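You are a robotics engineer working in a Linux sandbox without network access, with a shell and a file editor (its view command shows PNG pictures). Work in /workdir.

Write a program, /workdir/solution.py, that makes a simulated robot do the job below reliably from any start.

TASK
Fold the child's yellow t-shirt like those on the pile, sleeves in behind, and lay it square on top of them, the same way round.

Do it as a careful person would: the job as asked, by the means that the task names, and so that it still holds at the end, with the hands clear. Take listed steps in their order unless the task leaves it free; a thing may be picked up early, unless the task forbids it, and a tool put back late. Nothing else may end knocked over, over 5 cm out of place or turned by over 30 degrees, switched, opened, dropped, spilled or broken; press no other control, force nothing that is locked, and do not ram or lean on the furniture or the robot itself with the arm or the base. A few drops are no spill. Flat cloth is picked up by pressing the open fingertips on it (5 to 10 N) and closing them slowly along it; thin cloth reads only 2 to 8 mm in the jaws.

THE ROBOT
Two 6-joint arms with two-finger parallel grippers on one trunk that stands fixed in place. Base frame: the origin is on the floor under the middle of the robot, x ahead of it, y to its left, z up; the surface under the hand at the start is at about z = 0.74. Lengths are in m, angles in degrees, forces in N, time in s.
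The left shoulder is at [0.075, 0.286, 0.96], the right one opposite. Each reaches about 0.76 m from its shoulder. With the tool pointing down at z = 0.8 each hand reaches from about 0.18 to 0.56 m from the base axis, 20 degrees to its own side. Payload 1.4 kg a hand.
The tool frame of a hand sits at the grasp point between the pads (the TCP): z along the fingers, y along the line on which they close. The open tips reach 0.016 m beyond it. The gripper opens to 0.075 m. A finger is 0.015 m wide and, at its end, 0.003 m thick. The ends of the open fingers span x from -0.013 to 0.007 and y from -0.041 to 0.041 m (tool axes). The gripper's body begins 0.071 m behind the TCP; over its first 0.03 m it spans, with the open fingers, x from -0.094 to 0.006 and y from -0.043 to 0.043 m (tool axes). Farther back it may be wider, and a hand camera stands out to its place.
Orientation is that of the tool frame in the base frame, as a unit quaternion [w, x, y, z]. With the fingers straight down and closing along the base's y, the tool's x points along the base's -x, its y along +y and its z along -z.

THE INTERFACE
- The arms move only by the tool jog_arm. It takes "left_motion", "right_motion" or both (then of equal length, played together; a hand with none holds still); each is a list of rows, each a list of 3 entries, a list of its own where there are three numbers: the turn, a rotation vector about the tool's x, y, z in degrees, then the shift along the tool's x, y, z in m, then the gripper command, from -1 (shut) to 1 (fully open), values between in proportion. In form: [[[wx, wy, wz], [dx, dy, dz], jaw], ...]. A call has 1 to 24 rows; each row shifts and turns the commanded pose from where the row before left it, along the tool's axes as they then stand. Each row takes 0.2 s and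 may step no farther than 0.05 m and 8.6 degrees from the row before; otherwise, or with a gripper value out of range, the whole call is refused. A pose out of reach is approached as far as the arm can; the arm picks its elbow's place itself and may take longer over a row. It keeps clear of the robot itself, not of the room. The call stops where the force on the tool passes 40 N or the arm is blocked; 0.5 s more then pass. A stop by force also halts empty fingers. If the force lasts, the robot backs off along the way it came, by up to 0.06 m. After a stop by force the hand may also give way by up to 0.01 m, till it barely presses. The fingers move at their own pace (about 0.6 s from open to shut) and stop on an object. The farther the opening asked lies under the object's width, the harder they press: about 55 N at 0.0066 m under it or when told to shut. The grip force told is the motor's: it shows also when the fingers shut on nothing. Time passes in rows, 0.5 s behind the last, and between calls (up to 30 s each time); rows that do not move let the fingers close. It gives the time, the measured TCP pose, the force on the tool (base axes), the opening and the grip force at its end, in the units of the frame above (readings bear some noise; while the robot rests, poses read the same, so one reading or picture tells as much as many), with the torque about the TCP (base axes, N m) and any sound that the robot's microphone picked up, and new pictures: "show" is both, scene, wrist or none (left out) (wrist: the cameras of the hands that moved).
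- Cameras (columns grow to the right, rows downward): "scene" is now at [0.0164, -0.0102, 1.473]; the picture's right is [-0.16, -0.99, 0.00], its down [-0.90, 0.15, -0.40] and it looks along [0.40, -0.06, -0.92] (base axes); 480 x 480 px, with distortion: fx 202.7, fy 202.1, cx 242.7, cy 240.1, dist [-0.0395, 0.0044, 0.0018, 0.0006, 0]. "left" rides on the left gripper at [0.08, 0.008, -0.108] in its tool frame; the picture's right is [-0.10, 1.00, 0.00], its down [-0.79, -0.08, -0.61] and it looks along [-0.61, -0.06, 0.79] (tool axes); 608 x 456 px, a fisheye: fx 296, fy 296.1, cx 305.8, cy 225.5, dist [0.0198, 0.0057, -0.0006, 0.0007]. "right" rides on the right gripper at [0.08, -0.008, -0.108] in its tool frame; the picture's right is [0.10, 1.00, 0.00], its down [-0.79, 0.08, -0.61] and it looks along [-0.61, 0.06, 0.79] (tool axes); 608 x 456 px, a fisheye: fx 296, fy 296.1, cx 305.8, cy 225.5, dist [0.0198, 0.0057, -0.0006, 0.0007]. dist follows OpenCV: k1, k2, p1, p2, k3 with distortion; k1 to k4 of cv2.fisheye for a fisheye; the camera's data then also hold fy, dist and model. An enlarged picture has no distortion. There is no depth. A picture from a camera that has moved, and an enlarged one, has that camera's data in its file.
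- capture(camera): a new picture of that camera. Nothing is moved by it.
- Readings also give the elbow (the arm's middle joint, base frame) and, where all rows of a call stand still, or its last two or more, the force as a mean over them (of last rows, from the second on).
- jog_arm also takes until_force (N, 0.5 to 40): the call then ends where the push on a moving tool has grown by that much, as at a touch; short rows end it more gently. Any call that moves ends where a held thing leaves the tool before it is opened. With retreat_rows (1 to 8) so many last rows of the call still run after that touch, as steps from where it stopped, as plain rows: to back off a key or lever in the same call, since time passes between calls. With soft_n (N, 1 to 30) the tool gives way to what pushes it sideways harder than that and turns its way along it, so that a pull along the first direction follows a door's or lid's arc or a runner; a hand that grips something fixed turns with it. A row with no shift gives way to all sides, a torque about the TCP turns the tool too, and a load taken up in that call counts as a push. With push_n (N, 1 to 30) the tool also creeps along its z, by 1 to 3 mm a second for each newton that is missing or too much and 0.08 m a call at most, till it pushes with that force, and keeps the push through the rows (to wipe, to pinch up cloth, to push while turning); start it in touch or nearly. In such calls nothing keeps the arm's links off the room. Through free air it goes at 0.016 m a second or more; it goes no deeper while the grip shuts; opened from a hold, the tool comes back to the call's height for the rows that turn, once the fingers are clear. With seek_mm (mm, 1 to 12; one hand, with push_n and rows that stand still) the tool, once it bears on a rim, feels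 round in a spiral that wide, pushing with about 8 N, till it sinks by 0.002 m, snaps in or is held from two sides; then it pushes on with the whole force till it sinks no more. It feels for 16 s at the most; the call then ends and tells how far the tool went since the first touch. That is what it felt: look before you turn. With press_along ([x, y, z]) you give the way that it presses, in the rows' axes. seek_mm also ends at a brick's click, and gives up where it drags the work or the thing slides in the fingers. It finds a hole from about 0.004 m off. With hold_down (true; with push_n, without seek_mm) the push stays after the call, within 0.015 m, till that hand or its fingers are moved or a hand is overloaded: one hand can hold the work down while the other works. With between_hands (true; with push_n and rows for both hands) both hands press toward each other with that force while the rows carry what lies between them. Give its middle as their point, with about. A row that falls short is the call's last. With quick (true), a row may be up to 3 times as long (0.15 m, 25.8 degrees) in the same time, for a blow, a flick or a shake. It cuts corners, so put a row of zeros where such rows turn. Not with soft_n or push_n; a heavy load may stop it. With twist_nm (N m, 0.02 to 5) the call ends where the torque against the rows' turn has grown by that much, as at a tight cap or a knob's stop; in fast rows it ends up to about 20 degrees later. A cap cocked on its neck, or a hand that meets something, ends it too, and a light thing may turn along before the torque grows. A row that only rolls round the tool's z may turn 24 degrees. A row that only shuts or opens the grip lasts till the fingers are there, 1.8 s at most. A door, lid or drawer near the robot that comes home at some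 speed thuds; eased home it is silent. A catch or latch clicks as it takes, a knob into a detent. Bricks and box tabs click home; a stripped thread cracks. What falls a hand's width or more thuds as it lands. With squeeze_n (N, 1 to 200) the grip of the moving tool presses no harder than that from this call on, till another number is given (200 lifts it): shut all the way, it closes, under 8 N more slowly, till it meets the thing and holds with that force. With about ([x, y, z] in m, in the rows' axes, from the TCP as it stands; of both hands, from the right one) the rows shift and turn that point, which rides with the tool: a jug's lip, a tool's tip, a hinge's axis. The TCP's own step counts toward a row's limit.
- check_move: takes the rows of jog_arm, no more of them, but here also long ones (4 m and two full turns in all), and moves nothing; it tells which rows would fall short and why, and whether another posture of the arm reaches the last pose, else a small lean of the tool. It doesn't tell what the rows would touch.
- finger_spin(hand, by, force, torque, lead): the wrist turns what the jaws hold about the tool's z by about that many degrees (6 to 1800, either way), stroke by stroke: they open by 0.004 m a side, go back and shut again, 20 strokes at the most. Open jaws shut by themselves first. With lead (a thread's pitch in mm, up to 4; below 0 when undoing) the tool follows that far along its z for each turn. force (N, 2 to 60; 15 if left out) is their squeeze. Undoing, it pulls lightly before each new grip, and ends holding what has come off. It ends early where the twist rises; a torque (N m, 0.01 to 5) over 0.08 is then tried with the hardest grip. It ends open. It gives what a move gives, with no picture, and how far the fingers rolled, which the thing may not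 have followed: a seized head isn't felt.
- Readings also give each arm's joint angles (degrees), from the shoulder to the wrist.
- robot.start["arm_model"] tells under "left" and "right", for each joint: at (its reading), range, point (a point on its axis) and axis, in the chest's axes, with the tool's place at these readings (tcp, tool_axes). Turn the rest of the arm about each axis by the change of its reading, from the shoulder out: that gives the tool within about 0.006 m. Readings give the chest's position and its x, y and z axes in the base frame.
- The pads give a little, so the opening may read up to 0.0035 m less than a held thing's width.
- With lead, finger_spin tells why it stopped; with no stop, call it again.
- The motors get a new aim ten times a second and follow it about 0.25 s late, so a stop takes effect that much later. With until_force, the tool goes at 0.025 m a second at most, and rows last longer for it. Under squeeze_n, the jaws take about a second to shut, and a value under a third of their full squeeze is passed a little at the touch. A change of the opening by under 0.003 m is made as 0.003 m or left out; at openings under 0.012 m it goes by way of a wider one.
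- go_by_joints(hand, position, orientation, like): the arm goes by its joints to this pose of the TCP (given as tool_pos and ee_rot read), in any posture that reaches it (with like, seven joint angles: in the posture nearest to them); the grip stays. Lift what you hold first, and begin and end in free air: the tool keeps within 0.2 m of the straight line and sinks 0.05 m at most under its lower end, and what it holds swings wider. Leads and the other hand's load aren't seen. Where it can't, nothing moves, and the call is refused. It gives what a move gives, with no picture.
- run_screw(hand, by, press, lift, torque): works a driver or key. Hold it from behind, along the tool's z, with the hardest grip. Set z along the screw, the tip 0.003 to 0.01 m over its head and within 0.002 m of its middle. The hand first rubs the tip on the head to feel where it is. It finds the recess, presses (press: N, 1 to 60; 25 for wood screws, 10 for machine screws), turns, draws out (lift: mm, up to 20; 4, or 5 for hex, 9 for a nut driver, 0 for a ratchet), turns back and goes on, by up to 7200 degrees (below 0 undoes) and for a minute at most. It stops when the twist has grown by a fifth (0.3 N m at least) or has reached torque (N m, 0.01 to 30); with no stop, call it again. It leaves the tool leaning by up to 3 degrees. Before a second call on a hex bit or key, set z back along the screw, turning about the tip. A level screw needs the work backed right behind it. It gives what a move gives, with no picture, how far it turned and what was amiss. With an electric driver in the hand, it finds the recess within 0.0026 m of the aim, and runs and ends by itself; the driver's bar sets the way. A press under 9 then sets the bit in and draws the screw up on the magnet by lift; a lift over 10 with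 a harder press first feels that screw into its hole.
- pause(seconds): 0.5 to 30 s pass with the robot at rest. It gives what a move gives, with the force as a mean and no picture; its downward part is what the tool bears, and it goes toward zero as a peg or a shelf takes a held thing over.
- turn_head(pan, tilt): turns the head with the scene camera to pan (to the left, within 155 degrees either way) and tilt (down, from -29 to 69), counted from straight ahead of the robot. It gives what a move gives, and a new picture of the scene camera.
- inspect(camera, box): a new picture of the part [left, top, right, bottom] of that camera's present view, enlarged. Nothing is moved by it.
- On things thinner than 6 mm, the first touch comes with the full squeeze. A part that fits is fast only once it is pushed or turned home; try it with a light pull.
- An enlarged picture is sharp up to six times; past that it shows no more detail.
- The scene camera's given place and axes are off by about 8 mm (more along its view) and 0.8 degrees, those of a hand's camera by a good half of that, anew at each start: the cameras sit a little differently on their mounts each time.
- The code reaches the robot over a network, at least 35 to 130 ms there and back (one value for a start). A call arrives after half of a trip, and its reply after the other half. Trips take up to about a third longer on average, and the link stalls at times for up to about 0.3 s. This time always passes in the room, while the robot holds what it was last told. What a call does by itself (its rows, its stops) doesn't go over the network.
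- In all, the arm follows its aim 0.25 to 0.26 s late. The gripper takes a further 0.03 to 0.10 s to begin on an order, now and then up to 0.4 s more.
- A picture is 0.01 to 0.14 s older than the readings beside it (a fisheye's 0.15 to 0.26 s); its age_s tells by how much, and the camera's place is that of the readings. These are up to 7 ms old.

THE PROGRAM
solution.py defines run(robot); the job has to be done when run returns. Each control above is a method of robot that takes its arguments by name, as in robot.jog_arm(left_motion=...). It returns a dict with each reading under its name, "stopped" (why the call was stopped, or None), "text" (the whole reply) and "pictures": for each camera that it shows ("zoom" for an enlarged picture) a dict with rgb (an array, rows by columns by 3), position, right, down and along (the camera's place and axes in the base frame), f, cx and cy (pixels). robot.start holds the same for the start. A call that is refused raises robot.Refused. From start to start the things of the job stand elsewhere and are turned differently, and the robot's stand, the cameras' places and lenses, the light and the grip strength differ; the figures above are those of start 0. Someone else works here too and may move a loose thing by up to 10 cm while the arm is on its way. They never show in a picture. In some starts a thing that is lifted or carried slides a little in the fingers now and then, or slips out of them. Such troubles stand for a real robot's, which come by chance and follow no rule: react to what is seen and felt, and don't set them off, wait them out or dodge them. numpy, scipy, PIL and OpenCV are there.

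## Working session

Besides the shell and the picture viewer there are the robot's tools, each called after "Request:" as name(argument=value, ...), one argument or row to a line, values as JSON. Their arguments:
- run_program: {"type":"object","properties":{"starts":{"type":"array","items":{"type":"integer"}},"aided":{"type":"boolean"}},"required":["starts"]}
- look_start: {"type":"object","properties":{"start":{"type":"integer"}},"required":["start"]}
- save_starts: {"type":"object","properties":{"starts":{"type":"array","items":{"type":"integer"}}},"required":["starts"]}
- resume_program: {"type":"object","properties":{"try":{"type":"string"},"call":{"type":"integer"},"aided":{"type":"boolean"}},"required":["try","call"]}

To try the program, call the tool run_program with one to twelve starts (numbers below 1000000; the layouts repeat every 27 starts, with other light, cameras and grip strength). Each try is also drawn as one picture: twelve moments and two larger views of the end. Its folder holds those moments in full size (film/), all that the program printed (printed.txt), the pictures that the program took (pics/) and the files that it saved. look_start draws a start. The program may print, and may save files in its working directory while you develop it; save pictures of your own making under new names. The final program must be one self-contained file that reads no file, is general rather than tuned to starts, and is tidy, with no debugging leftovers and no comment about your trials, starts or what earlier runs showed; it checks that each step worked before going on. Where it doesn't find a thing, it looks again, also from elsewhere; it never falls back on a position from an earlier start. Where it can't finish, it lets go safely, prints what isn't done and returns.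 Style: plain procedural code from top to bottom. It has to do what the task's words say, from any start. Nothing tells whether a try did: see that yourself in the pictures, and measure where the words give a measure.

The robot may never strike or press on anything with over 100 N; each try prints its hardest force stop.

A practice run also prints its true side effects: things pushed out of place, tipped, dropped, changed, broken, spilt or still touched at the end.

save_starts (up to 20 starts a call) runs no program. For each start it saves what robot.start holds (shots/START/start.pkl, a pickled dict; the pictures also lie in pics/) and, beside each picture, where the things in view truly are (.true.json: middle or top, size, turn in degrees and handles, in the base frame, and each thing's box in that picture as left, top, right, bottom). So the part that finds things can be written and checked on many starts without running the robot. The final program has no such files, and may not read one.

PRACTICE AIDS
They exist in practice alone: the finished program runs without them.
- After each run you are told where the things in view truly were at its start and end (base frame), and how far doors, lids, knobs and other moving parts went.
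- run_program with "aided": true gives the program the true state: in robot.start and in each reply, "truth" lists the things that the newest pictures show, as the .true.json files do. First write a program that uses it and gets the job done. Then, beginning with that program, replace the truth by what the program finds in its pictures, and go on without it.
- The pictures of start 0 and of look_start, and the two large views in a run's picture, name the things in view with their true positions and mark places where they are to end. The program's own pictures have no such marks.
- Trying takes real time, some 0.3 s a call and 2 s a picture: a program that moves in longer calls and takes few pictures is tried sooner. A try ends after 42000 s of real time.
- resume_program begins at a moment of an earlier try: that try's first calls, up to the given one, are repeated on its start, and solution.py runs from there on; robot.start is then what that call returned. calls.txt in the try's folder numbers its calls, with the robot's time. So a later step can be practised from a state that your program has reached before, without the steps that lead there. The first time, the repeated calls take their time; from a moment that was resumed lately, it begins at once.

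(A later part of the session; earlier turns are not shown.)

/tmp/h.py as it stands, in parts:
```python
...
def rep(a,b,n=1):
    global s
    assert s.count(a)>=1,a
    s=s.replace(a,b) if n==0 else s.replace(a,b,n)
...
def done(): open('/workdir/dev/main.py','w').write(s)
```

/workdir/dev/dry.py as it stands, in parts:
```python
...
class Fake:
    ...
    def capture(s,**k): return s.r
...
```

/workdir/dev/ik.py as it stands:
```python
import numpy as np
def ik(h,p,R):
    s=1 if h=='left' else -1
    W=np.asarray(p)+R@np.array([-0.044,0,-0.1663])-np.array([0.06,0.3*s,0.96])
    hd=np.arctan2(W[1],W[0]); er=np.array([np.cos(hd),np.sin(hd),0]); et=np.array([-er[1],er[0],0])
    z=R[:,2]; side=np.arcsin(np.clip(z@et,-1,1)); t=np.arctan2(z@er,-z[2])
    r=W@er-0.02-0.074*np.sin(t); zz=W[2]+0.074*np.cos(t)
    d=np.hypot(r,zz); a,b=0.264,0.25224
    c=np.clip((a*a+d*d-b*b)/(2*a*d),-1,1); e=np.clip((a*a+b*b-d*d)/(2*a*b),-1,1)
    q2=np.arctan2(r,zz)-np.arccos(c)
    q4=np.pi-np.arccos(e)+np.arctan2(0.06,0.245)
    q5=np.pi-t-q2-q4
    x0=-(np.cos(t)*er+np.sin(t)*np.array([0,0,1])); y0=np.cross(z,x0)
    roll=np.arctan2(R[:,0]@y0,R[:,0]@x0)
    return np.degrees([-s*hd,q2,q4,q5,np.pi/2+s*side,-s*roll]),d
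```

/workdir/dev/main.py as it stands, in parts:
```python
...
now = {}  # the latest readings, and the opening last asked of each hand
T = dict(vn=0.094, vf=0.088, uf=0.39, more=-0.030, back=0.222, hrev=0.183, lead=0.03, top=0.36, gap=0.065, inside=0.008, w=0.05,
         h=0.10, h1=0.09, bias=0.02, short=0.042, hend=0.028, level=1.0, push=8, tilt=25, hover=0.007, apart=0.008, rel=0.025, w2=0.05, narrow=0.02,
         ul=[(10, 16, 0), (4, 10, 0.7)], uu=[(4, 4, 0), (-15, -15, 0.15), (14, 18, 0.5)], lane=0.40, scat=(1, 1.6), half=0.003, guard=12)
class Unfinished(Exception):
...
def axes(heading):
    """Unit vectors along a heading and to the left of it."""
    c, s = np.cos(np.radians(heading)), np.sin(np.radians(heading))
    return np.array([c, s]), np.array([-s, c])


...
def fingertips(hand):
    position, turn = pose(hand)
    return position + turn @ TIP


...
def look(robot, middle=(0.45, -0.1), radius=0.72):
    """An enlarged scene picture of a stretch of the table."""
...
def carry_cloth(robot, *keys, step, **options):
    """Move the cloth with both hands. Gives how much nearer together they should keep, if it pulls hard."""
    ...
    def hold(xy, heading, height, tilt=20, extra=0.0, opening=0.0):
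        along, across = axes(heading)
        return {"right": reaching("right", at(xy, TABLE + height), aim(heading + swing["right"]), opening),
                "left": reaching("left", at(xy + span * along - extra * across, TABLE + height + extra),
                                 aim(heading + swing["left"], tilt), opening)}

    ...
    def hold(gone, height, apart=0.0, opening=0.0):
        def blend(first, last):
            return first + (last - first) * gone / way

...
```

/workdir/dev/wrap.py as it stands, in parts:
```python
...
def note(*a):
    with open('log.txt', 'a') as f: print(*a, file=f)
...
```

```bash
cd /workdir; cat dev/var.py; echo ------; cat dev/wrap.py; echo ------; cat dev/mk.py; cat dev/h.py; ls; ls tries 2>/dev/null | tail -5
```

```text
A=dict(narrow=.012); B=dict(narrow=.020); C=dict(narrow=.028); D=dict(narrow=.008,w2=.068,inside=.02)
VAR={406:A,408:B,410:C,412:B,416:D,417:C,419:B,421:A,423:B,425:C,428:A,431:D}
------


# ---- dev wrapper
import sys, time, traceback
np.set_printoptions(precision=3, suppress=True, linewidth=200)
T0 = time.time()
def note(*a):
    with open('log.txt', 'a') as f: print(*a, file=f)
class Proxy:
    def __init__(s, r): s.r = r; s.start = r.start; s.Refused = r.Refused; s.n = 0
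    def __getattr__(s, name):
        def call(**k):
            f = sys._getframe(1); names = []
            while f and f.f_code.co_name != 'run': names.append(f.f_code.co_name); f = f.f_back
            names = [a for a in names if a not in ('jog', 'try_move', 'move', '<dictcomp>', 'w')]
            before = {h: pose(h) for h in HANDS}
            r = getattr(s.r, name)(**k); s.n += 1
            t = f"#{s.n} {name} {'<'.join(names[:3])} t={r.get('time_s')} real={time.time()-T0:.0f}" + (f" STOP={r['stopped']}" if r.get('stopped') else '')
            if name == 'pause': t += ''.join(f"\n     {h[0]} p={np.array(r[h+'_tool_pos'])} F={r[h+'_force']} q={r[h+'_joint angles']} rot={r[h+'_ee_rot']}" for h in HANDS)
            if name == 'jog_arm':
                for h in HANDS:
                    if h + '_motion' not in k: continue
                    p, R = before[h]
                    for w, d, j in k[h + '_motion']: p = p + R @ d; R = R @ Rotation.from_rotvec(w, degrees=True).as_matrix()
                    q = np.array(r[h + '_tool_pos'])
                    t += f"\n     {h[0]} p={q} e={((q-p)*1000).round()} rot={np.degrees(Rotation.from_matrix(Rotation.from_quat(np.roll(r[h+'_ee_rot'],-1)).as_matrix()@R.T).as_rotvec()).round()} F={r[h+'_force']} w={r[h+'_grip_width']*1000:.1f}"
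                if 'short' in r['text']: t += '\n     TEXT ' + ' | '.join(l for l in r['text'].split('\n') if 'short' in l)[:300]
            note(t); return r
        return call
def spy(name, show):
    f = globals()[name]
    def w(*a, **k):
        r = f(*a, **k); note('   >', name, show(r, a)); return r
    globals()[name] = w
brief = lambda r, a: r and {k: np.round(v, 3).tolist() for k, v in r.items() if k not in ('edges', 'points', 'levels', 'colour')}
for _n in ('find_shirt', 'find_strip', 'find_pile', 'find_loaded_pile'): spy(_n, brief)
spy('hand_error', lambda r, a: (a[1], 'ok' if r else 'BAD', now.get('fit') and ((now['fit'][1][:3]*1000).round(), np.degrees(now['fit'][1][3:]).round(1), np.round(now['fit'][2:], 2))))
def _pp(r, a):
    size, pile, way, face, offset, length = a[1:7]; f = way[1][:, 2]
    length -= now['slack']; now['last'] = pile['place'].copy(), face, offset, length
    return r, f"{way[0][0]}{'w' if way[2] else ''}({np.degrees(np.arcsin(f[0])):.0f},{np.degrees(np.arcsin(f[1])):.0f})@{face:.0f}/{offset*100:.0f}/{length*100:.1f}{now['slack']*1000:+.0f}t{now['twist']:+.0f}"
spy('push_pile', _pp)
def _lp(r, a):
    if 'last' not in now: return r['place']
    p, face, off, L = now.pop('last'); want = slid(p, face, off, L); e = r['place'] - want
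    return r['place'], 'err n,t,deg', (np.array(axes(want[2] + face)) @ e[:2] * 1000).round(), round(e[2], 1)
spy('look_at_pile', _lp)
spy('packet_offset', lambda r, a: round(r, 3))
spy('return_pile', lambda r, a: round(r, 3))
import pickle
_he = hand_error
def hand_error(robot, hand, garment):
    r = _he(robot, hand, garment)
    return r
_fp = fold_onto_pile
def above(robot, place):
    for side in (1,):
        reach_over(robot, {'right': tips_at('right', at(place[:2] - 0.0 * axes(place[2])[0], 0.95), aim(place[2] - 45, -20), FULL)})
        robot.capture(camera='right')
    stand_aside(robot)
def fold_onto_pile(robot, pile):
    _fp(robot, pile)
job = run
def run(robot):
    n = which(robot); T.update(VAR.get(n, {})); note('variant', n, VAR.get(n))
    robot = Proxy(robot)
    try: job(robot)
    except Exception as e:
        note('FAIL', traceback.format_exc()[-900:]); print('FAIL', e)
    try: look(robot, (0.42, -0.35), 0.45)
    except Exception: pass
    note('END', now['time_s'], round(time.time() - T0))
------
import sys,pickle,glob
sig={}
for f in glob.glob('shots/*/start.pkl'):
    d=pickle.load(open(f,'rb')); sig[tuple(d['left_tool_pos'][:2]+d['right_tool_pos'][:2])]=int(f.split('/')[1])
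src=''.join(open(f).read() for f in sys.argv[1:])
src+=f"\nSIG={sig}\ndef which(robot):\n    d=robot.start; k=np.array(d['left_tool_pos'][:2]+d['right_tool_pos'][:2])\n    return min((np.abs(np.array(a)-k).sum(),b) for a,b in SIG.items())[1]\n"
open('solution.py','w').write(src)
s=open('/workdir/dev/main.py').read()
def rep(a,b,n=1):
    global s
    assert s.count(a)>=1,a
    s=s.replace(a,b) if n==0 else s.replace(a,b,n)
def between(a,b,new):
    global s
    i=s.index(a); j=s.index(b,i); s=s[:i]+new+s[j:]
def done(): open('/workdir/dev/main.py','w').write(s)
__pycache__
dev
pics
runs
shots
solution.py
start0
tools_list.py
```

```bash
cd /workdir; sed -n 328,702p dev/main.py
```

```text
        rim &= cv2.dilate(masks["red"].astype(np.uint8), np.ones((7, 7))) > 0
    pixels = np.argwhere(rim)[:, ::-1]
    if len(pixels) < 100:
        return np.zeros((0, 3))
    rays = rays_of(camera, pixels[::1 + len(pixels) // 700])
    return rays[rays[:, 2] < -0.25]


def pattern_mask(hem, heading):
    outline = hem + np.vstack([PATTERN, PATTERN[-2::-1] * [1, -1]]) @ np.array(axes(heading))
    cells = np.round((outline - CORNER)[:, ::-1] / CELL * 16).astype(np.int32)
    return cv2.fillPoly(np.zeros(GRID.shape[:2], np.uint8), [cells], 1, shift=4) > 0


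def find_shirt(camera):
    """The open shirt, by fitting its pattern to the outline in the picture."""
    masks = colours(camera)
    patch = largest(from_above(camera, masks["yellow"], TABLE))
    if patch.sum() * CELL**2 < 0.1:
        return None
    points = meet(np.array(camera["position"]), edge_rays(camera, "yellow"), TABLE)
    points = points[np.abs(distance_at(distances(patch), points)) < 0.008]
    anchor = np.array([0.3, 0.0])
    field = distances(pattern_mask(anchor, 0))

    def misfit(place):
        return distance_at(field, anchor + (points - place[:2]) @ np.array(axes(place[2])).T)

    fits = [least_squares(misfit, [*(GRID[patch].mean(0) - PATTERN[:, 0].max() / 2 * axes(heading)[0]), heading],
                          loss="soft_l1", f_scale=0.003, x_scale=[0.01, 0.01, 2]) for heading in range(-60, 61, 30)]
    best = min(fits, key=lambda fit: fit.cost)
    if np.percentile(np.abs(best.fun), 80) > 0.012:
        return None
    hem, heading = best.x[:2], best.x[2]
    motif = patch & from_above(camera, masks["red"], TABLE)
    return {"hem": hem, "heading": heading,
            "colour": "yellow", "edges": distances(pattern_mask(hem, heading) & ~motif), "levels": [TABLE]}


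def find_strip(camera):
    """The shirt with its sides folded in: its middle line, ends and width."""
    masks, top = colours(camera), TABLE + 0.006
    cloth = largest(from_above(camera, masks["yellow"], top)).astype(np.uint8)
    patch = largest(cv2.morphologyEx(cloth, cv2.MORPH_CLOSE, np.ones((1, 41))))  # the motif may reach an edge
    points = GRID[patch]
    if len(points) * CELL**2 < 0.05:
        return None
    middle = points.mean(0)
    heading = LANE + wrap(bearing(np.linalg.svd(points - middle, full_matrices=False)[2][0]) - LANE, 180)
    along, across = np.array(axes(heading)) @ (points - middle).T
    stations = np.linspace(along.min() + 0.03, along.max() - 0.06, 9)
    sides = np.array([np.percentile(across[np.abs(along - s) < 0.01], [1, 99]) for s in stations])
    slope, offset = np.polyfit(stations, sides.mean(1), 1)
    middle, heading = middle + offset * axes(heading)[1], heading + np.degrees(slope)
    along = (points - middle) @ axes(heading)[0]
    hem, length = middle + np.percentile(along, 1) * axes(heading)[0], np.ptp(np.percentile(along, [1, 99.9]))
    if length > 0.5:
        return None
    motif = patch & from_above(camera, masks["red"], top)
    return {"hem": hem, "heading": heading, "length": length, "widths": np.ptp(sides, axis=1),
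            "points": points, "colour": "yellow", "edges": distances(patch & ~motif), "levels": [TABLE, top]}


def footprint(camera, colour, top):
    """Place and size of a folded shirt. The red motif lies at its folded end."""
    masks = colours(camera)
    labels, table = cv2.connectedComponents(masks[colour].astype(np.uint8))[1], largest(masks["red"], hull=True)
    mask = labels == 1 + np.bincount(labels[table], minlength=2)[1:].argmax()

    def cloth_at(z):  # without the table's wooden rim, which is narrow
        seen = from_above(camera, mask, z)
        broad = cv2.morphologyEx(seen.astype(np.uint8), cv2.MORPH_OPEN, np.ones((21, 21))) > 0
        return seen & (broad | from_above(camera, table, z))

    cloth = cloth_at(top)
    patch = largest(cloth, hull=True) & largest(cloth_at(top - 0.014), hull=True)
    points = GRID[patch]
    if len(points) * CELL**2 < 0.03:
        return None
    dx, dy = np.gradient(cv2.GaussianBlur(patch.astype(float), (0, 0), 3))
    square = np.angle(np.sum((dx + 1j * dy)**4), deg=True) / 4
    to_collar = bearing(GRID[patch & cloth].mean(0) - points.mean(0))
    heading = wrap(to_collar + wrap(square - to_collar, 90))
    frame = np.array(axes(heading))
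    low, high = np.percentile(points @ frame.T, [0.5, 99.5], axis=0)
    length, width = high - low + 0.021  # the rounded edges lie outside the flat top
    if length > 0.3 or width > 0.27:
        return None
    return {"place": np.r_[(low + high) / 2 @ frame, heading], "length": length, "width": width,
            "colour": colour, "edges": distances(cloth_at(top - 0.008)), "levels": [top - 0.008]}


def find_pile(camera):
    return footprint(camera, "teal", PILE_TOP)


def find_loaded_pile(camera):
    return footprint(camera, "either", PILE_TOP + 0.008)


def find_packet(camera):
    """The points that the yellow shirt covers on top of the pile."""
    points = GRID[largest(from_above(camera, colours(camera)["yellow"], PILE_TOP + 0.013), hull=True)]
    return {"points": points} if len(points) * CELL**2 > 0.025 else None


def find_table(camera):
    """Distances from the edge of the table top."""
    return distances(from_above(camera, largest(colours(camera)["red"], hull=True), TABLE))


def look(robot, middle=(0.45, -0.1), radius=0.72):
    """An enlarged scene picture of a stretch of the table."""
    corners = [at(np.add(middle, (dx, dy)), TABLE) for dx in (-0.3, 0.3) for dy in (-radius, radius)]
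    pixels = pixels_of(now["scene"], np.array(corners))
    half = min(np.ptp(pixels, axis=0).max() / 2, 239)
    centre = np.clip((pixels.min(0) + pixels.max(0)) / 2, half, 479 - half)
    box = [int(a) for a in (*(centre - half), *(centre + half))]
    return robot.inspect(camera="scene", box=box)["pictures"]["zoom"]


def turn_head(robot, pan, tilt):
    now.update(robot.turn_head(pan=pan, tilt=tilt))
    now["scene"] = now["pictures"]["scene"]


def search(robot, finder, name, *near):
    """Look where the thing should be, then over the whole table from three sides."""
    found = finder(look(robot, *near))
    if found is None:
        for pan, tilt in ((-25, 52), (25, 52), (0, 60)):
            turn_head(robot, pan, tilt)
            found = finder(look(robot)) or found
    if found is None:
        raise Unfinished(f"the {name} can't be made out")
    return found


def hand_error(robot, hand, garment):
    """How far the hand truly lies from its reading (shift, turn), judged by the garment's
    edges in its own camera. None if they aren't where the scene camera saw them."""
    camera = robot.capture(camera=hand)["pictures"][hand]
    tool, origin, rays = pose(hand)[0], np.array(camera["position"]), edge_rays(camera, garment["colour"])

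    def misfit(error, rays):
        turn = Rotation.from_rotvec(error[3:])
        eye, turned = tool + error[:3] + turn.apply(origin - tool), turn.apply(rays)
        gaps = [distance_at(garment["edges"], meet(eye, turned, z)) for z in garment["levels"]]
        return np.min(gaps, 0) * np.abs(rays[:, 2])**1.5 * 1000

    def fit(error):
        usual, near = np.array([0.012, 0.012, 0.006, 0.05, 0.05, 0.05]), rays
        for gate, scale in ((30, 4), (10, 1.5), (4, 1)):
            near = rays[np.abs(misfit(error, rays)) < gate]
            if len(near) < 80:
                return 0, error
            error = least_squares(lambda e: np.r_[misfit(e, near), np.tile(e / usual, len(near) // 12)], error,
                                  loss="soft_l1", f_scale=scale, x_scale=usual).x
        return np.mean(np.abs(misfit(error, rays)) < 3), error

    if len(rays) < 80:
        return None
    matched, error = max((fit(np.array([0, y, 0, 0, 0, 0.0])) for y in (0, -0.035, 0.035)), key=lambda result: result[0])
    now["fit"] = hand, error, matched, 0
    if matched < 0.5 or np.linalg.norm(error[:3]) > 0.08 or np.linalg.norm(error[3:]) > 0.25:
        return None
    return error[:2], Rotation.from_rotvec(error[3:]).as_matrix()


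def error_over_pile(robot, hand, pile):
    """Like hand_error, and kept for later."""
    error = hand_error(robot, hand, pile)
    if error:
        now[hand + "_errors"].append((error[0], bearing(error[1][:, 0])))
    return error


def usual_error(hand):
    """The mean of the hand's errors over the pile, in place and heading."""
    shifts, yaws = zip(*now[hand + "_errors"] or [(np.zeros(2), 0)])
    return np.mean(shifts, 0), swung(np.mean(yaws))


# ---------------------------------------------------------------- cloth

def pinch(robot, grips, opening, rolls, inward):
    """Press the open fingertips on the cloth and close them, till both its layers are held. rolls are the
    sideways leans that bring each hand's fingertips truly level. At an edge, each new try goes farther inward."""
    for attempt in range(4):
        high, low = {}, {}
        for hand, (xy, yaw, tilt) in grips.items():
            level = tipped(np.clip(rolls[hand], -7, 7), yaw + 90) @ aim(yaw, tilt)
            xy = xy - attempt * inward * axes(yaw)[1]
            high[hand], low[hand] = ((at(xy, TABLE + above) - level @ TIP, level, opening) for above in (0.035, 0.012))
        if attempt:
            move(robot, high)
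        move(robot, high, low, step=0.03)
        before = {hand: pose(hand) for hand in grips}
        down = -np.mean([turn[2] for _, turn in before.values()], axis=0)
        rows = [row(w) for w in [opening] * 5 + list(np.linspace(opening, 0, 4))]
        if not jog(robot, dict.fromkeys(grips, rows), push_n=T['push'] + min(attempt, 2), press_along=down.tolist()):
            set_jaws(robot, grips, 0)
        least = BOTH_LAYERS if attempt < 3 else EMPTY
        grips = {hand: grips[hand] for hand in grips if not least <= now[hand + "_grip_width"] < 0.015}
        if not grips:
            return
        set_jaws(robot, grips, opening)
        if not inward:
            opening = min(opening + 0.008, FULL)
            for hand in grips:  # a hand is drawn toward the finger that bears harder: raise that one
                rolls[hand] += np.clip((pose(hand)[0] - before[hand][0]) @ before[hand][1][:, 1] * 400, -4, 4)
    raise Unfinished("the fingers get no hold of the cloth")


def take(robot, garment, wanted, opening, likely=None, inward=0.0):
    """Take hold as wanted, {hand: (spots, yaw, tilt)}. Gives {hand: (true xy, yaw, the hand's shift from its
    reading)}, or None if the garment isn't where it was seen and no shift is likely."""
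    grips = {hand: pinching(hand, *wanted[hand]) for hand in wanted}
    reach_over(robot, {hand: tips_at(hand, at(xy, TABLE + 0.08), aim(yaw, tilt), opening)
                       for hand, (xy, yaw, tilt) in grips.items()})
    rolls, held = {}, {}
    for hand, (spots, yaw, tilt) in wanted.items():
        shift, skew = hand_error(robot, hand, garment) or (likely, np.eye(3))
        if shift is None:
            return None
        xy, yaw, _ = grips[hand] = pinching(hand, [xy - shift for xy in spots], yaw, tilt)
        rolls[hand] = -T['level'] * np.degrees(np.arcsin(skew[2, :2] @ axes(yaw)[1]))
        held[hand] = xy + shift, yaw, shift
    pinch(robot, grips, opening, rolls, inward)
    return held


def carry_cloth(robot, *keys, step, **options):
    """Move the cloth with both hands. Gives how much nearer together they should keep, if it pulls hard."""
    move(robot, *keys, step=step, **options)
    if min(now[hand + "_grip_width"] for hand in HANDS) < EMPTY:
        raise Unfinished("the shirt slipped out of the fingers")
    between = pose("left")[0] - pose("right")[0]
    span, asked = np.linalg.norm(between), np.linalg.norm(keys[-1]["left"][0] - keys[-1]["right"][0])
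    pull = np.subtract(now["right_force"], now["left_force"]) @ between / span / 2
    return max(asked - span + 0.002 * pull, 0) if pull > 2.5 else 0


def take_fold_line(robot):
    """Take the open shirt at both ends of its left fold line. Gives the shirt and the holds."""
    for _ in range(3):
        shirt = search(robot, find_shirt, "open yellow shirt")
        heading, (along, across) = shirt["heading"], axes(shirt["heading"])
        near = [shirt["hem"] + (0.035 + 0.005 * i) * along + T['vn'] * across for i in range(4)]
        far = [shirt["hem"] + (T['uf'] - 0.01 * i) * along + T['vf'] * across for i in range(7)]
        held = take(robot, shirt, {"right": (near, heading, 0)}, T['w'])
        if held:
            # The right wrist leans out of the left arm's way.
            position = pose("right")[0] + at(0.015 * along - 0.015 * across, 0.04)
            move(robot, {"right": reaching("right", position, aim(held["right"][1], 30, 90), 0)}, step=0.03)
            return shirt, held | take(robot, shirt, {"left": (far, heading, 33)}, T['w'], likely=held["right"][2])
        stand_aside(robot)
    raise Unfinished("the shirt isn't where it was seen")


def fold_sleeves(robot):
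    """Lift the shirt by its left fold line and lay it crosswise as a strip, sleeves behind."""
    shirt, held = take_fold_line(robot)
    span = np.linalg.norm(held["left"][0] - held["right"][0]) + 0.004
    swing = {hand: held[hand][1] - shirt["heading"] for hand in HANDS}
    lane, lane_left = axes(LANE)
    leftward = np.clip((held["left"][2] - held["right"][2])[1] / 2, -0.005, 0.02)  # shares out the reach that errors cost
    end = np.array([max(T['lane'], shirt["hem"][0] + 0.075), 0.027 + leftward]) + T['vn'] * lane_left

    def hold(xy, heading, height, tilt=20, extra=0.0, opening=0.0):
        along, across = axes(heading)
        return {"right": reaching("right", at(xy, TABLE + height), aim(heading + swing["right"]), opening),
                "left": reaching("left", at(xy + span * along - extra * across, TABLE + height + extra),
                                 aim(heading + swing["left"], tilt), opening)}

    def over_lane(out, height, extra=0.0, opening=0.0):
        return hold(end - out * lane_left, LANE, height, extra=extra, opening=opening)

    top, turning, out, extra, lead = T['top'], T['hrev'], T['back'], T['more'], T['lead']
    heading = shirt["heading"] + 17
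    start = held["left"][0] - (span + 0.03) * axes(heading)[0]
    span -= carry_cloth(robot, hold(start, heading, 0.10, 33), hold(np.array([0.25, start[1] / 2 - 0.04]), 25, 0.2, 33),
                        hold(np.array([0.26, -0.08]), 35, 0.31, 33), hold(np.array([0.27, -0.09]), 50, 0.35, 30),
                        hold(np.array([0.29, -0.04]), 70, top, 25), over_lane(-lead, top), step=0.035)
    # Going out lays down the lower sleeve; coming back covers it and turns the other one under.
    span -= carry_cloth(robot, *[over_lane((out + lead) * s - lead, top + (turning - top) * s, extra * s)
                                 for s in (1 / 3, 2 / 3, 1)], step=0.033)
    carry_cloth(robot, *[over_lane(out + (0.02 - out) * s, turning + (0.035 - turning) * s, extra * (1 - s))
                         for s in (1 / 3, 2 / 3, 1)], over_lane(0, 0.028), step=0.03)
    set_jaws(robot, HANDS, 0.03)
    move(robot, over_lane(-0.02, 0.045, opening=0.03), over_lane(-0.025, 0.12, opening=0.03))
    stand_aside(robot)


def look_at_strip(robot):
    return search(robot, find_strip, "shirt with its sleeves folded in", (0.4, 0.2), 0.36)


def shifts_over_pile(robot, pile):
    """How far each hand truly lies from its reading when it is over the pile's folded end."""
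    heading, (along, across) = pile["place"][2], axes(pile["place"][2])
    views = {"right": (-0.10 * along + 0.07 * across, aim(heading, T['tilt'])),
             "left": (-0.04 * along - 0.06 * across, aim(heading - 205))}
    shifts = {}
    for hand, (xy, turn) in views.items():
        reach_over(robot, {hand: tips_at(hand, at(pile["place"][:2] + xy, PILE_TOP + 0.10), turn, T['w'])})
        shifts[hand] = (error_over_pile(robot, hand, pile) or usual_error(hand))[0]
        stand_aside(robot)
    return shifts


def take_middle(robot):
    """Take the strip by both edges halfway along it. Gives the strip and the holds."""
    likely = None
    for _ in range(3):
        strip = look_at_strip(robot)
        heading, (along, across) = strip["heading"], axes(strip["heading"])
        middle = strip["hem"] + (strip["length"] / 2 + T['bias']) * along
        band = strip["points"][np.abs((strip["points"] - middle) @ along) < 0.012] - middle
        low, high = np.percentile(band @ across, [1, 99])
        held = take(robot, strip, {"left": ([middle + (low + T['inside']) * across], heading - 180, T['tilt']),
                                   "right": ([middle + (high - T['inside']) * across - 0.005 * i * along for i in range(6)], heading, T['tilt'])}, T['w2'], likely=likely, inward=0.009)
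        if held:
            return strip, held
        likely = np.zeros(2)
        stand_aside(robot)
    raise Unfinished("the strip isn't where it was seen")


def fold_onto_pile(robot, pile):
    """Draw the strip's middle over its hem onto the pile, low enough for the side folds to stay shut."""
    end_shift = shifts_over_pile(robot, pile)
    strip, held = take_middle(robot)
    tips = {hand: fingertips(hand)[:2] + held[hand][2] for hand in HANDS}
    half = abs((tips["right"] - tips["left"]) @ axes(strip["heading"])[1]) / 2 + T['half']
    leeway = 0
    start = (held["left"][0] + held["right"][0]) / 2
    end = pile["place"][:2] - (pile["length"] / 2 - T['short']) * axes(pile["place"][2])[0]
    way = np.linalg.norm(end - start)

    def hold(gone, height, apart=0.0, opening=0.0):
        def blend(first, last):
            return first + (last - first) * gone / way

        # Drawn with the hands nearer together, the side folds don't flare out behind them.
        spread = half + apart - T['narrow'] * np.interp(gone, [0, 0.05, way - 0.10, way - 0.035], [0, 1, 1, 0])
        lean = {"right": np.clip(700 * (0.08 - spread), 8, 26) + leeway,  # keeps the wrists apart
                "left": -np.clip(700 * (0.056 - spread), 0, 15)}
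        key, heading = {}, blend(strip["heading"], pile["place"][2])
        for hand in HANDS:
            aside = [blend(0, -0.003), spread] @ np.array(axes(heading))
            xy = blend(start, end) - SIDE[hand] * aside - blend(held[hand][2], end_shift[hand])
            droop = 0.09 * max(np.linalg.norm(xy - shoulder(hand)[:2]) - 0.39, 0)
            yaw = held[hand][1] + heading - strip["heading"]
            turn = tipped(lean[hand], heading - 90) @ aim(yaw, T['tilt'])
            position, turn, _ = tips_at(hand, at(xy, TABLE + height + droop), turn, opening, toward=yaw)
            position[2] = max(position[2], PILE_TOP + 0.07 - (turn @ EYE)[2])  # the camera clears the pile
            key[hand] = position, turn, opening
        return key

    high, low = T['h'], PILE_TOP - TABLE + T['hend']
    for stage in ([(0.05, 0.055), (0.09, 0.07), (0.17, T['h1']), (0.25, high)],
                  [(way - 0.17, high), (way - 0.10, high), (way - 0.035, (high + low) / 2)], [(way, low)]):
        try:
            half -= carry_cloth(robot, *[hold(*point) for point in stage], step=0.025) / 2
        except Unfinished:  # the wrists may have met: lean farther and go on
            leeway += 10
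            position, turn = pose("right")
            move(robot, {"right": (position, tipped(10, LANE - 90) @ turn, 0)})
            carry_cloth(robot, hold(*stage[-1]), step=0.025)
    # The fingers stroke their pleats outward as they open.
    set_jaws(robot, HANDS, 0.013)
    move(robot, hold(way, low - 0.004, 0.014, 0.016), hold(way, low, 0.022, 0.025), hold(way, low + 0.08, 0.026, 0.025), step=0.02)
    stand_aside(robot)
```

```bash
cd /workdir; cp dev/main.py dev/main_041b.py; python3 - <<'E'
exec(open('/workdir/dev/h.py').read())
rep("vn=0.094, vf=0.088, uf=0.39, more=-0.030, back=0.222, hrev=0.183","vn=0.086, vf=0.090, uf=0.39, more=-0.011, back=0.204, hrev=0.165, skew=0.0")
rep("narrow=0.02,","narrow=0.028,")
rep("aside = [blend(0, -0.003), spread] @ np.array(axes(heading))","aside = [blend(0, -0.003) + T['skew'] / 2 * np.interp(gone, [0.25, 0.30], [0, 1]), spread] @ np.array(axes(heading))")
rep("""    for stage in ([(0.05, 0.055), (0.09, 0.07), (0.17, T['h1']), (0.25, high)],
                  [(way - 0.17, high), (way - 0.10, high), (way - 0.035, (high + low) / 2)], [(way, low)]):""",
"""    for stage in ([(0.05, 0.055), (0.09, 0.07), (0.17, T['h1'])], [(0.25, high)],
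                  [(way - 0.17, high)], [(way - 0.10, high)], [(way - 0.035, (high + low) / 2)], [(way, low)]):""")
rep("""            carry_cloth(robot, hold(*stage[-1]), step=0.025)
""","""            carry_cloth(robot, hold(*stage[-1]), step=0.025)
        peek(robot, stage[-1][0], way, start, end, half)
""")
done()
E
cat >> dev/wrap.py <<'E'
def peek(robot, gone, way, start, end, half):
    note('PEEK', round(gone, 3), round(way, 3), start, end, round(half, 4), fingertips('left'), fingertips('right'))
    look(robot, (0.39, 0.05), 0.33); robot.capture(camera='right')
_rp = return_pile
def return_pile(robot, home, pile):
    return 0 if T.get('stop') else _rp(robot, home, pile)
E
cat > dev/var.py <<'E'
T['stop']=1
A=dict(skew=.015); B=dict(skew=-.015); C=dict(skew=0)
VAR={406:A,408:B,410:C,412:A,416:B,417:A,419:B,421:C,423:A,425:B,428:C,431:C}
E
cat dev/dry2.py | head -60; python3 dev/mk.py dev/main.py dev/var.py dev/wrap.py; (cd dev; timeout 500 python3 mc.py o -q | tail -4)
```

```text
# dry run of dev/main.py with ideal perception; optional probe output
import sys,pickle,json,os,traceback,numpy as np
sys.path.insert(0,'/workdir/dev')
from scipy.spatial.transform import Rotation as Rot
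from geo import truthof,trueframe
from ik import ik
import main as M
np.set_printoptions(precision=3,suppress=True,linewidth=170)
def homeof(n):
    for k in range(n%27,330,27):
        if os.path.exists(f'/workdir/shots/{k}'):
            t=truthof(k).get('folded teal t-shirt')
            if t: return np.array(t['centre'][:2]),t['yaw']+90
    return {0:(np.array([0.41,-0.52]),10),26:(np.array([0.55,-0.45]),0)}.get(n,(np.array([0.45,-0.55]),0))
CALLS=[]; RNG=np.random.default_rng(len(sys.argv))
class Fake:
    class Refused(Exception): pass
    def __init__(s,n):
        s.start=pickle.load(open(f'/workdir/shots/{n}/start.pkl','rb')); s.r=dict(s.start,text=''); s.n=0; s.num=n; s.bad=[]
    def jog_arm(s,**k):
        r=dict(s.r); s.n+=1; rows=[]
        f=sys._getframe(1); names=[]
        while f: names.append(f.f_code.co_name); f=f.f_back
        tag='/'.join([a for a in names if a not in('jog','try_move','move','carry_cloth','<module>','run','dry')][:2])
        n=len(k.get('left_motion') or k['right_motion']); assert 1<=n<=24
        for i in range(n):
            for h in ['left','right']:
                if h+'_motion' not in k: continue
                q=r[h+'_ee_rot']; R=Rot.from_quat([q[1],q[2],q[3],q[0]]); p=np.array(r[h+'_tool_pos'])
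                w,d,j=k[h+'_motion'][i]
                assert np.linalg.norm(w)<8.6 and np.linalg.norm(d)<0.05 and -1<=j<=1,(w,d,j)
                p=p+R.apply(d); R=R*Rot.from_rotvec(w,degrees=True)
                a,dd=ik(h,p,R.as_matrix())
                if dd>0.5155 or abs(a[3])>88 or abs(a[5])>118 or a[2]>175 or not 2<a[4]<178: s.bad.append(f'{s.n} {tag} {h} {p.round(3)} {a.round(0)} {dd:.3f}')
                q=R.as_quat(); r[h+'_ee_rot']=[q[3],*q[:3]]; r[h+'_tool_pos']=p.tolist(); r[h+'_grip_width']=max(0.0035,(j+1)*0.0375)
            if i%4==3 or i==n-1: rows.append([np.round(r[h+x],4).tolist() for h in('left','right') for x in('_tool_pos','_ee_rot')])
        CALLS.append((s.num,tag,rows))
        r['time_s']+=n*0.2+0.6; s.r=r; return r
    def turn_head(s,**k): return s.r
    def pause(s,**k): return s.r
push=M.push_pile
def dry(n,verbose=False):
    f=Fake(n); c,u,v=trueframe(truthof(n)['yellow t-shirt']); mid,hd=homeof(n); P={'place':np.r_[mid,hd],'length':0.229,'width':0.189}; ops=[]
    hem=np.array([max(M.T['lane'],c[0]+0.075)-0.012,0.005]); a,b=M.axes(M.LANE); d=M.GRID-hem
    pts=hem+np.stack(np.mgrid[0:0.43:0.004,-0.07:0.071:0.005],-1).reshape(-1,2)@np.array([a,b])
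    strip=(d@a>0)&(d@a<0.43)&(abs(d@b)<0.095); table=(M.GRID[...,0]>c[0]-0.03)&(M.GRID[...,1]>mid[1]-0.2); st=[]
    M.look=lambda *a:None; M.find_table=lambda _:M.distances(table)
    def search(robot,finder,name,*near):
        if finder is M.find_shirt: return {'hem':c,'heading':M.bearing(u)}
        if finder is M.find_strip: return {'hem':hem,'heading':M.LANE,'length':0.43,'widths':np.full(9,0.17),'points':pts,'edges':M.distances(strip)}
        if finder is M.find_packet: return {'points':P['place'][:2]+np.array([[-.11,-.09],[.11,.09]])@np.array(M.axes(P['place'][2]))}
        return dict(P,place=P['place'].copy())
    def pp(robot,size,pile,way,face,offset,length,likely):
        push(robot,size,pile,way,face,offset,length,likely); P['place']=np.array(M.slid(P['place'],face,offset,length)); ops.append(f"{way[0][0]}{P['place'].round(2)}"); return "made"
    M.search=search; M.push_pile=pp; M.hand_error=lambda *a:(RNG.uniform(-1,1,2)*0.02*('-e' in sys.argv),Rot.from_rotvec(RNG.uniform(-1,1,3)*0.06*('-e' in sys.argv)).as_matrix())
    try: M.run(f); e=''
    except M.Unfinished as x: e='UNFINISHED '+str(x)
    print(n,mid.round(2),round(hd),'t',round(f.r['time_s']),'bad',len(f.bad),e,' '.join(ops) if verbose else len(ops))
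    seen=set()
    for b in f.bad:
ALL ['o', '-q'] pushes 5.62 p95 8.0 leaned 1.18 fail 0.004 d 15 >40: 0.002 turn 6 >25: 0.004
```

```bash
cd /workdir; sed -i 's/^push=M.push_pile/M.peek=lambda *a:None\npush=M.push_pile/' dev/dry2.py; timeout 550 python3 dev/dry2.py 0 4 18 -e | cut -c1-200 | tail -14
```

```text
Done: the shirt is folded and lies square on the pile.
0 [ 0.41 -0.52] 10 t 243 bad 0  7
Done: the shirt is folded and lies square on the pile.
4 [ 0.42 -0.44] -15 t 221 bad 0  6
Done: the shirt is folded and lies square on the pile.
18 [ 0.53 -0.52] -20 t 263 bad 0  8
```

Request:
run_program(
  starts=[406,408,410,412,416,417,419,421,423,425,428,431],
)

```text
start 406: the program ran to its end; ended at 220 s after 117 calls; force stops 0; side effects: tee pile was pushed out of place; picture: runs/042_start406/film.png
truly, at the start (base frame, m): yellow t-shirt middle [0.452, 0.035, 0.742], its own corners (two of the hem, then the upper outer ends) [[0.225, 0.208, 0.742], [0.216, -0.125, 0.742], [0.559, -0.22, 0.743], [0.574, 0.284, 0.743]], the middle of its top edge [0.655, 0.029, 0.742], 100% lying open; folded teal t-shirt middle [0.369, -0.397, 0.771], turned -93.0 degrees; folded white t-shirt middle [0.379, -0.397, 0.75], turned -96.0 degrees
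truly, at the end (base frame, m): yellow t-shirt middle [0.383, -0.186, 0.793], its own corners (two of the hem, then the upper outer ends) [[0.333, -0.055, 0.786], [0.474, -0.064, 0.765], [0.309, -0.168, 0.791], [0.436, -0.178, 0.804]], the middle of its top edge [0.369, -0.09, 0.788], 29% lying open
Done: the shirt is folded and lies square on the pile.

start 408: the program ran to its end; ended at 293 s after 146 calls; force stops 0; side effects: tee pile was pushed out of place; picture: runs/042_start408/film.png
truly, at the start (base frame, m): yellow t-shirt middle [0.488, -0.017, 0.742], its own corners (two of the hem, then the upper outer ends) [[0.255, 0.147, 0.742], [0.258, -0.186, 0.742], [0.605, -0.268, 0.743], [0.6, 0.237, 0.743]], the middle of its top edge [0.691, -0.015, 0.742], 100% lying open; folded teal t-shirt middle [0.354, -0.462, 0.771], turned -87.0 degrees; folded white t-shirt middle [0.365, -0.457, 0.75], turned -90.0 degrees
truly, at the end (base frame, m): yellow t-shirt middle [0.352, -0.178, 0.794], its own corners (two of the hem, then the upper outer ends) [[0.307, -0.066, 0.794], [0.364, -0.052, 0.787], [0.282, -0.144, 0.789], [0.404, -0.153, 0.802]], the middle of its top edge [0.319, -0.08, 0.798], 26% lying open
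Not done: the shirt is on the pile, but an edge is 3.4 cm off.

start 410: the program ran to its end; ended at 206 s after 105 calls; force stops 0; side effects: tee pile was pushed out of place; picture: runs/042_start410/film.png
truly, at the start (base frame, m): yellow t-shirt middle [0.438, -0.012, 0.742], its own corners (two of the hem, then the upper outer ends) [[0.195, 0.137, 0.742], [0.219, -0.195, 0.742], [0.57, -0.256, 0.743], [0.535, 0.247, 0.743]], the middle of its top edge [0.64, 0.002, 0.742], 100% lying open; folded teal t-shirt middle [0.441, -0.393, 0.771], turned -65.0 degrees; folded white t-shirt middle [0.448, -0.387, 0.75], turned -68.0 degrees
truly, at the end (base frame, m): yellow t-shirt middle [0.382, -0.19, 0.795], its own corners (two of the hem, then the upper outer ends) [[0.372, -0.077, 0.794], [0.412, -0.071, 0.786], [0.325, -0.159, 0.791], [0.438, -0.156, 0.797]], the middle of its top edge [0.383, -0.09, 0.796], 25% lying open
Done: the shirt is folded and lies square on the pile.

start 412: the program ran to its end; ended at 250 s after 130 calls; force stops 0; side effects: tee pile was pushed out of place; picture: runs/042_start412/film.png
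truly, at the start (base frame, m): yellow t-shirt middle [0.466, -0.05, 0.742], its own corners (two of the hem, then the upper outer ends) [[0.236, 0.118, 0.742], [0.233, -0.214, 0.742], [0.579, -0.303, 0.743], [0.583, 0.201, 0.743]], the middle of its top edge [0.669, -0.052, 0.742], 100% lying open; folded teal t-shirt middle [0.389, -0.471, 0.771], turned -88.0 degrees; folded white t-shirt middle [0.399, -0.467, 0.75], turned -91.0 degrees
truly, at the end (base frame, m): yellow t-shirt middle [0.383, -0.191, 0.795], its own corners (two of the hem, then the upper outer ends) [[0.379, -0.078, 0.792], [0.437, -0.097, 0.786], [0.334, -0.158, 0.79], [0.45, -0.166, 0.803]], the middle of its top edge [0.393, -0.082, 0.792], 26% lying open
Done: the shirt is folded and lies square on the pile.

start 416: the program ran to its end; ended at 239 s after 121 calls; force stops 0; side effects: tee pile was pushed out of place; picture: runs/042_start416/film.png
truly, at the start (base frame, m): yellow t-shirt middle [0.444, -0.122, 0.742], its own corners (two of the hem, then the upper outer ends) [[0.21, 0.041, 0.742], [0.215, -0.292, 0.742], [0.562, -0.373, 0.743], [0.555, 0.132, 0.743]], the middle of its top edge [0.647, -0.119, 0.742], 100% lying open; folded teal t-shirt middle [0.414, -0.578, 0.771], turned -70.0 degrees; folded white t-shirt middle [0.423, -0.569, 0.75], turned -72.0 degrees
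truly, at the end (base frame, m): yellow t-shirt middle [0.374, -0.181, 0.794], its own corners (two of the hem, then the upper outer ends) [[0.346, -0.052, 0.79], [0.423, -0.065, 0.789], [0.31, -0.161, 0.796], [0.425, -0.156, 0.8]], the middle of its top edge [0.37, -0.087, 0.79], 27% lying open
Done: the shirt is folded and lies square on the pile.

start 417: the program ran to its end; ended at 368 s after 194 calls; force stops 0; side effects: tee pile was pushed out of place; picture: runs/042_start417/film.png
truly, at the start (base frame, m): yellow t-shirt middle [0.419, -0.058, 0.742], its own corners (two of the hem, then the upper outer ends) [[0.202, 0.127, 0.742], [0.175, -0.204, 0.742], [0.513, -0.318, 0.743], [0.554, 0.185, 0.743]], the middle of its top edge [0.621, -0.074, 0.742], 100% lying open; folded teal t-shirt middle [0.321, -0.515, 0.771], turned -104.0 degrees; folded white t-shirt middle [0.331, -0.515, 0.75], turned -106.0 degrees
truly, at the end (base frame, m): yellow t-shirt middle [0.398, -0.184, 0.796], its own corners (two of the hem, then the upper outer ends) [[0.387, -0.075, 0.789], [0.426, -0.09, 0.791], [0.351, -0.128, 0.79], [0.456, -0.171, 0.795]], the middle of its top edge [0.407, -0.08, 0.788], 24% lying open
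Done: the shirt is folded and lies square on the pile.

start 419: the program ran to its end; ended at 231 s after 120 calls; force stops 0; side effects: tee pile was pushed out of place; picture: runs/042_start419/film.png
truly, at the start (base frame, m): yellow t-shirt middle [0.443, 0.071, 0.742], its own corners (two of the hem, then the upper outer ends) [[0.217, 0.244, 0.742], [0.207, -0.089, 0.742], [0.55, -0.185, 0.743], [0.565, 0.319, 0.743]], the middle of its top edge [0.646, 0.065, 0.742], 100% lying open; folded teal t-shirt middle [0.434, -0.3, 0.771], turned -87.0 degrees; folded white t-shirt middle [0.445, -0.294, 0.75], turned -90.0 degrees
truly, at the end (base frame, m): yellow t-shirt middle [0.376, -0.179, 0.795], its own corners (two of the hem, then the upper outer ends) [[0.297, -0.077, 0.789], [0.447, -0.063, 0.792], [0.334, -0.137, 0.786], [0.433, -0.152, 0.801]], the middle of its top edge [0.351, -0.08, 0.789], 27% lying open
Done: the shirt is folded and lies square on the pile.

start 421: the program ran to its end; ended at 248 s after 119 calls; force stops 0; side effects: tee pile was pushed out of place; picture: runs/042_start421/film.png
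truly, at the start (base frame, m): yellow t-shirt middle [0.496, -0.105, 0.742], its own corners (two of the hem, then the upper outer ends) [[0.265, 0.063, 0.742], [0.264, -0.27, 0.742], [0.609, -0.358, 0.743], [0.612, 0.147, 0.743]], the middle of its top edge [0.699, -0.106, 0.742], 100% lying open; folded teal t-shirt middle [0.443, -0.538, 0.771], turned -94.0 degrees; folded white t-shirt middle [0.453, -0.539, 0.75], turned -97.0 degrees
truly, at the end (base frame, m): yellow t-shirt middle [0.385, -0.174, 0.795], its own corners (two of the hem, then the upper outer ends) [[0.323, -0.087, 0.785], [0.382, -0.075, 0.788], [0.327, -0.102, 0.79], [0.448, -0.158, 0.794]], the middle of its top edge [0.395, -0.062, 0.789], 27% lying open
Done: the shirt is folded and lies square on the pile.

start 423: the program ran to its end; ended at 240 s after 119 calls; force stops 0; side effects: tee pile was pushed out of place; picture: runs/042_start423/film.png
truly, at the start (base frame, m): yellow t-shirt middle [0.512, -0.112, 0.742], its own corners (two of the hem, then the upper outer ends) [[0.287, 0.063, 0.742], [0.275, -0.27, 0.742], [0.617, -0.369, 0.743], [0.636, 0.136, 0.743]], the middle of its top edge [0.715, -0.12, 0.742], 100% lying open
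truly, at the end (base frame, m): yellow t-shirt middle [0.403, -0.198, 0.797], its own corners (two of the hem, then the upper outer ends) [[0.413, -0.084, 0.791], [0.446, -0.106, 0.789], [0.34, -0.172, 0.783], [0.435, -0.153, 0.802]], the middle of its top edge [0.399, -0.091, 0.802], 25% lying open
Done: the shirt is folded and lies square on the pile.

start 425: the program ran to its end; ended at 250 s after 133 calls; force stops 0; side effects: tee pile was pushed out of place; picture: runs/042_start425/film.png
truly, at the start (base frame, m): yellow t-shirt middle [0.436, -0.069, 0.742], its own corners (two of the hem, then the upper outer ends) [[0.205, 0.098, 0.742], [0.204, -0.235, 0.742], [0.55, -0.322, 0.743], [0.552, 0.183, 0.743]], the middle of its top edge [0.639, -0.07, 0.742], 100% lying open; folded teal t-shirt middle [0.367, -0.455, 0.771], turned -95.0 degrees; folded white t-shirt middle [0.377, -0.457, 0.75], turned -98.0 degrees
truly, at the end (base frame, m): yellow t-shirt middle [0.41, -0.2, 0.794], its own corners (two of the hem, then the upper outer ends) [[0.396, -0.093, 0.791], [0.428, -0.096, 0.791], [0.342, -0.161, 0.791], [0.463, -0.164, 0.797]], the middle of its top edge [0.389, -0.095, 0.795], 26% lying open
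Done: the shirt is folded and lies square on the pile.

start 428: the program ran to its end; ended at 238 s after 122 calls; force stops 0; side effects: tee pile was pushed out of place; picture: runs/042_start428/film.png
truly, at the start (base frame, m): yellow t-shirt middle [0.484, 0.096, 0.742], its own corners (two of the hem, then the upper outer ends) [[0.258, 0.27, 0.742], [0.247, -0.062, 0.742], [0.59, -0.16, 0.743], [0.607, 0.344, 0.743]], the middle of its top edge [0.687, 0.089, 0.742], 100% lying open; folded teal t-shirt middle [0.366, -0.262, 0.771], turned -80.0 degrees; folded white t-shirt middle [0.377, -0.25, 0.75], turned -83.0 degrees
truly, at the end (base frame, m): yellow t-shirt middle [0.424, -0.228, 0.796], its own corners (two of the hem, then the upper outer ends) [[0.412, -0.171, 0.787], [0.471, -0.133, 0.791], [0.396, -0.195, 0.802], [0.489, -0.174, 0.806]], the middle of its top edge [0.425, -0.121, 0.788], 25% lying open
Done: the shirt is folded and lies square on the pile.

start 431: the program ran to its end; ended at 274 s after 143 calls; force stops 0; side effects: tee pile was pushed out of place; picture: runs/042_start431/film.png
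truly, at the start (base frame, m): yellow t-shirt middle [0.416, -0.076, 0.742], its own corners (two of the hem, then the upper outer ends) [[0.183, 0.088, 0.742], [0.186, -0.245, 0.742], [0.533, -0.327, 0.743], [0.528, 0.178, 0.743]], the middle of its top edge [0.619, -0.074, 0.742], 100% lying open; folded teal t-shirt middle [0.474, -0.469, 0.771], turned -115.0 degrees; folded white t-shirt middle [0.482, -0.465, 0.75], turned -118.0 degrees
truly, at the end (base frame, m): yellow t-shirt middle [0.369, -0.184, 0.795], its own corners (two of the hem, then the upper outer ends) [[0.338, -0.071, 0.787], [0.393, -0.082, 0.791], [0.306, -0.133, 0.792], [0.429, -0.158, 0.798]], the middle of its top edge [0.363, -0.077, 0.791], 26% lying open
Done: the shirt is folded and lies square on the pile.
```

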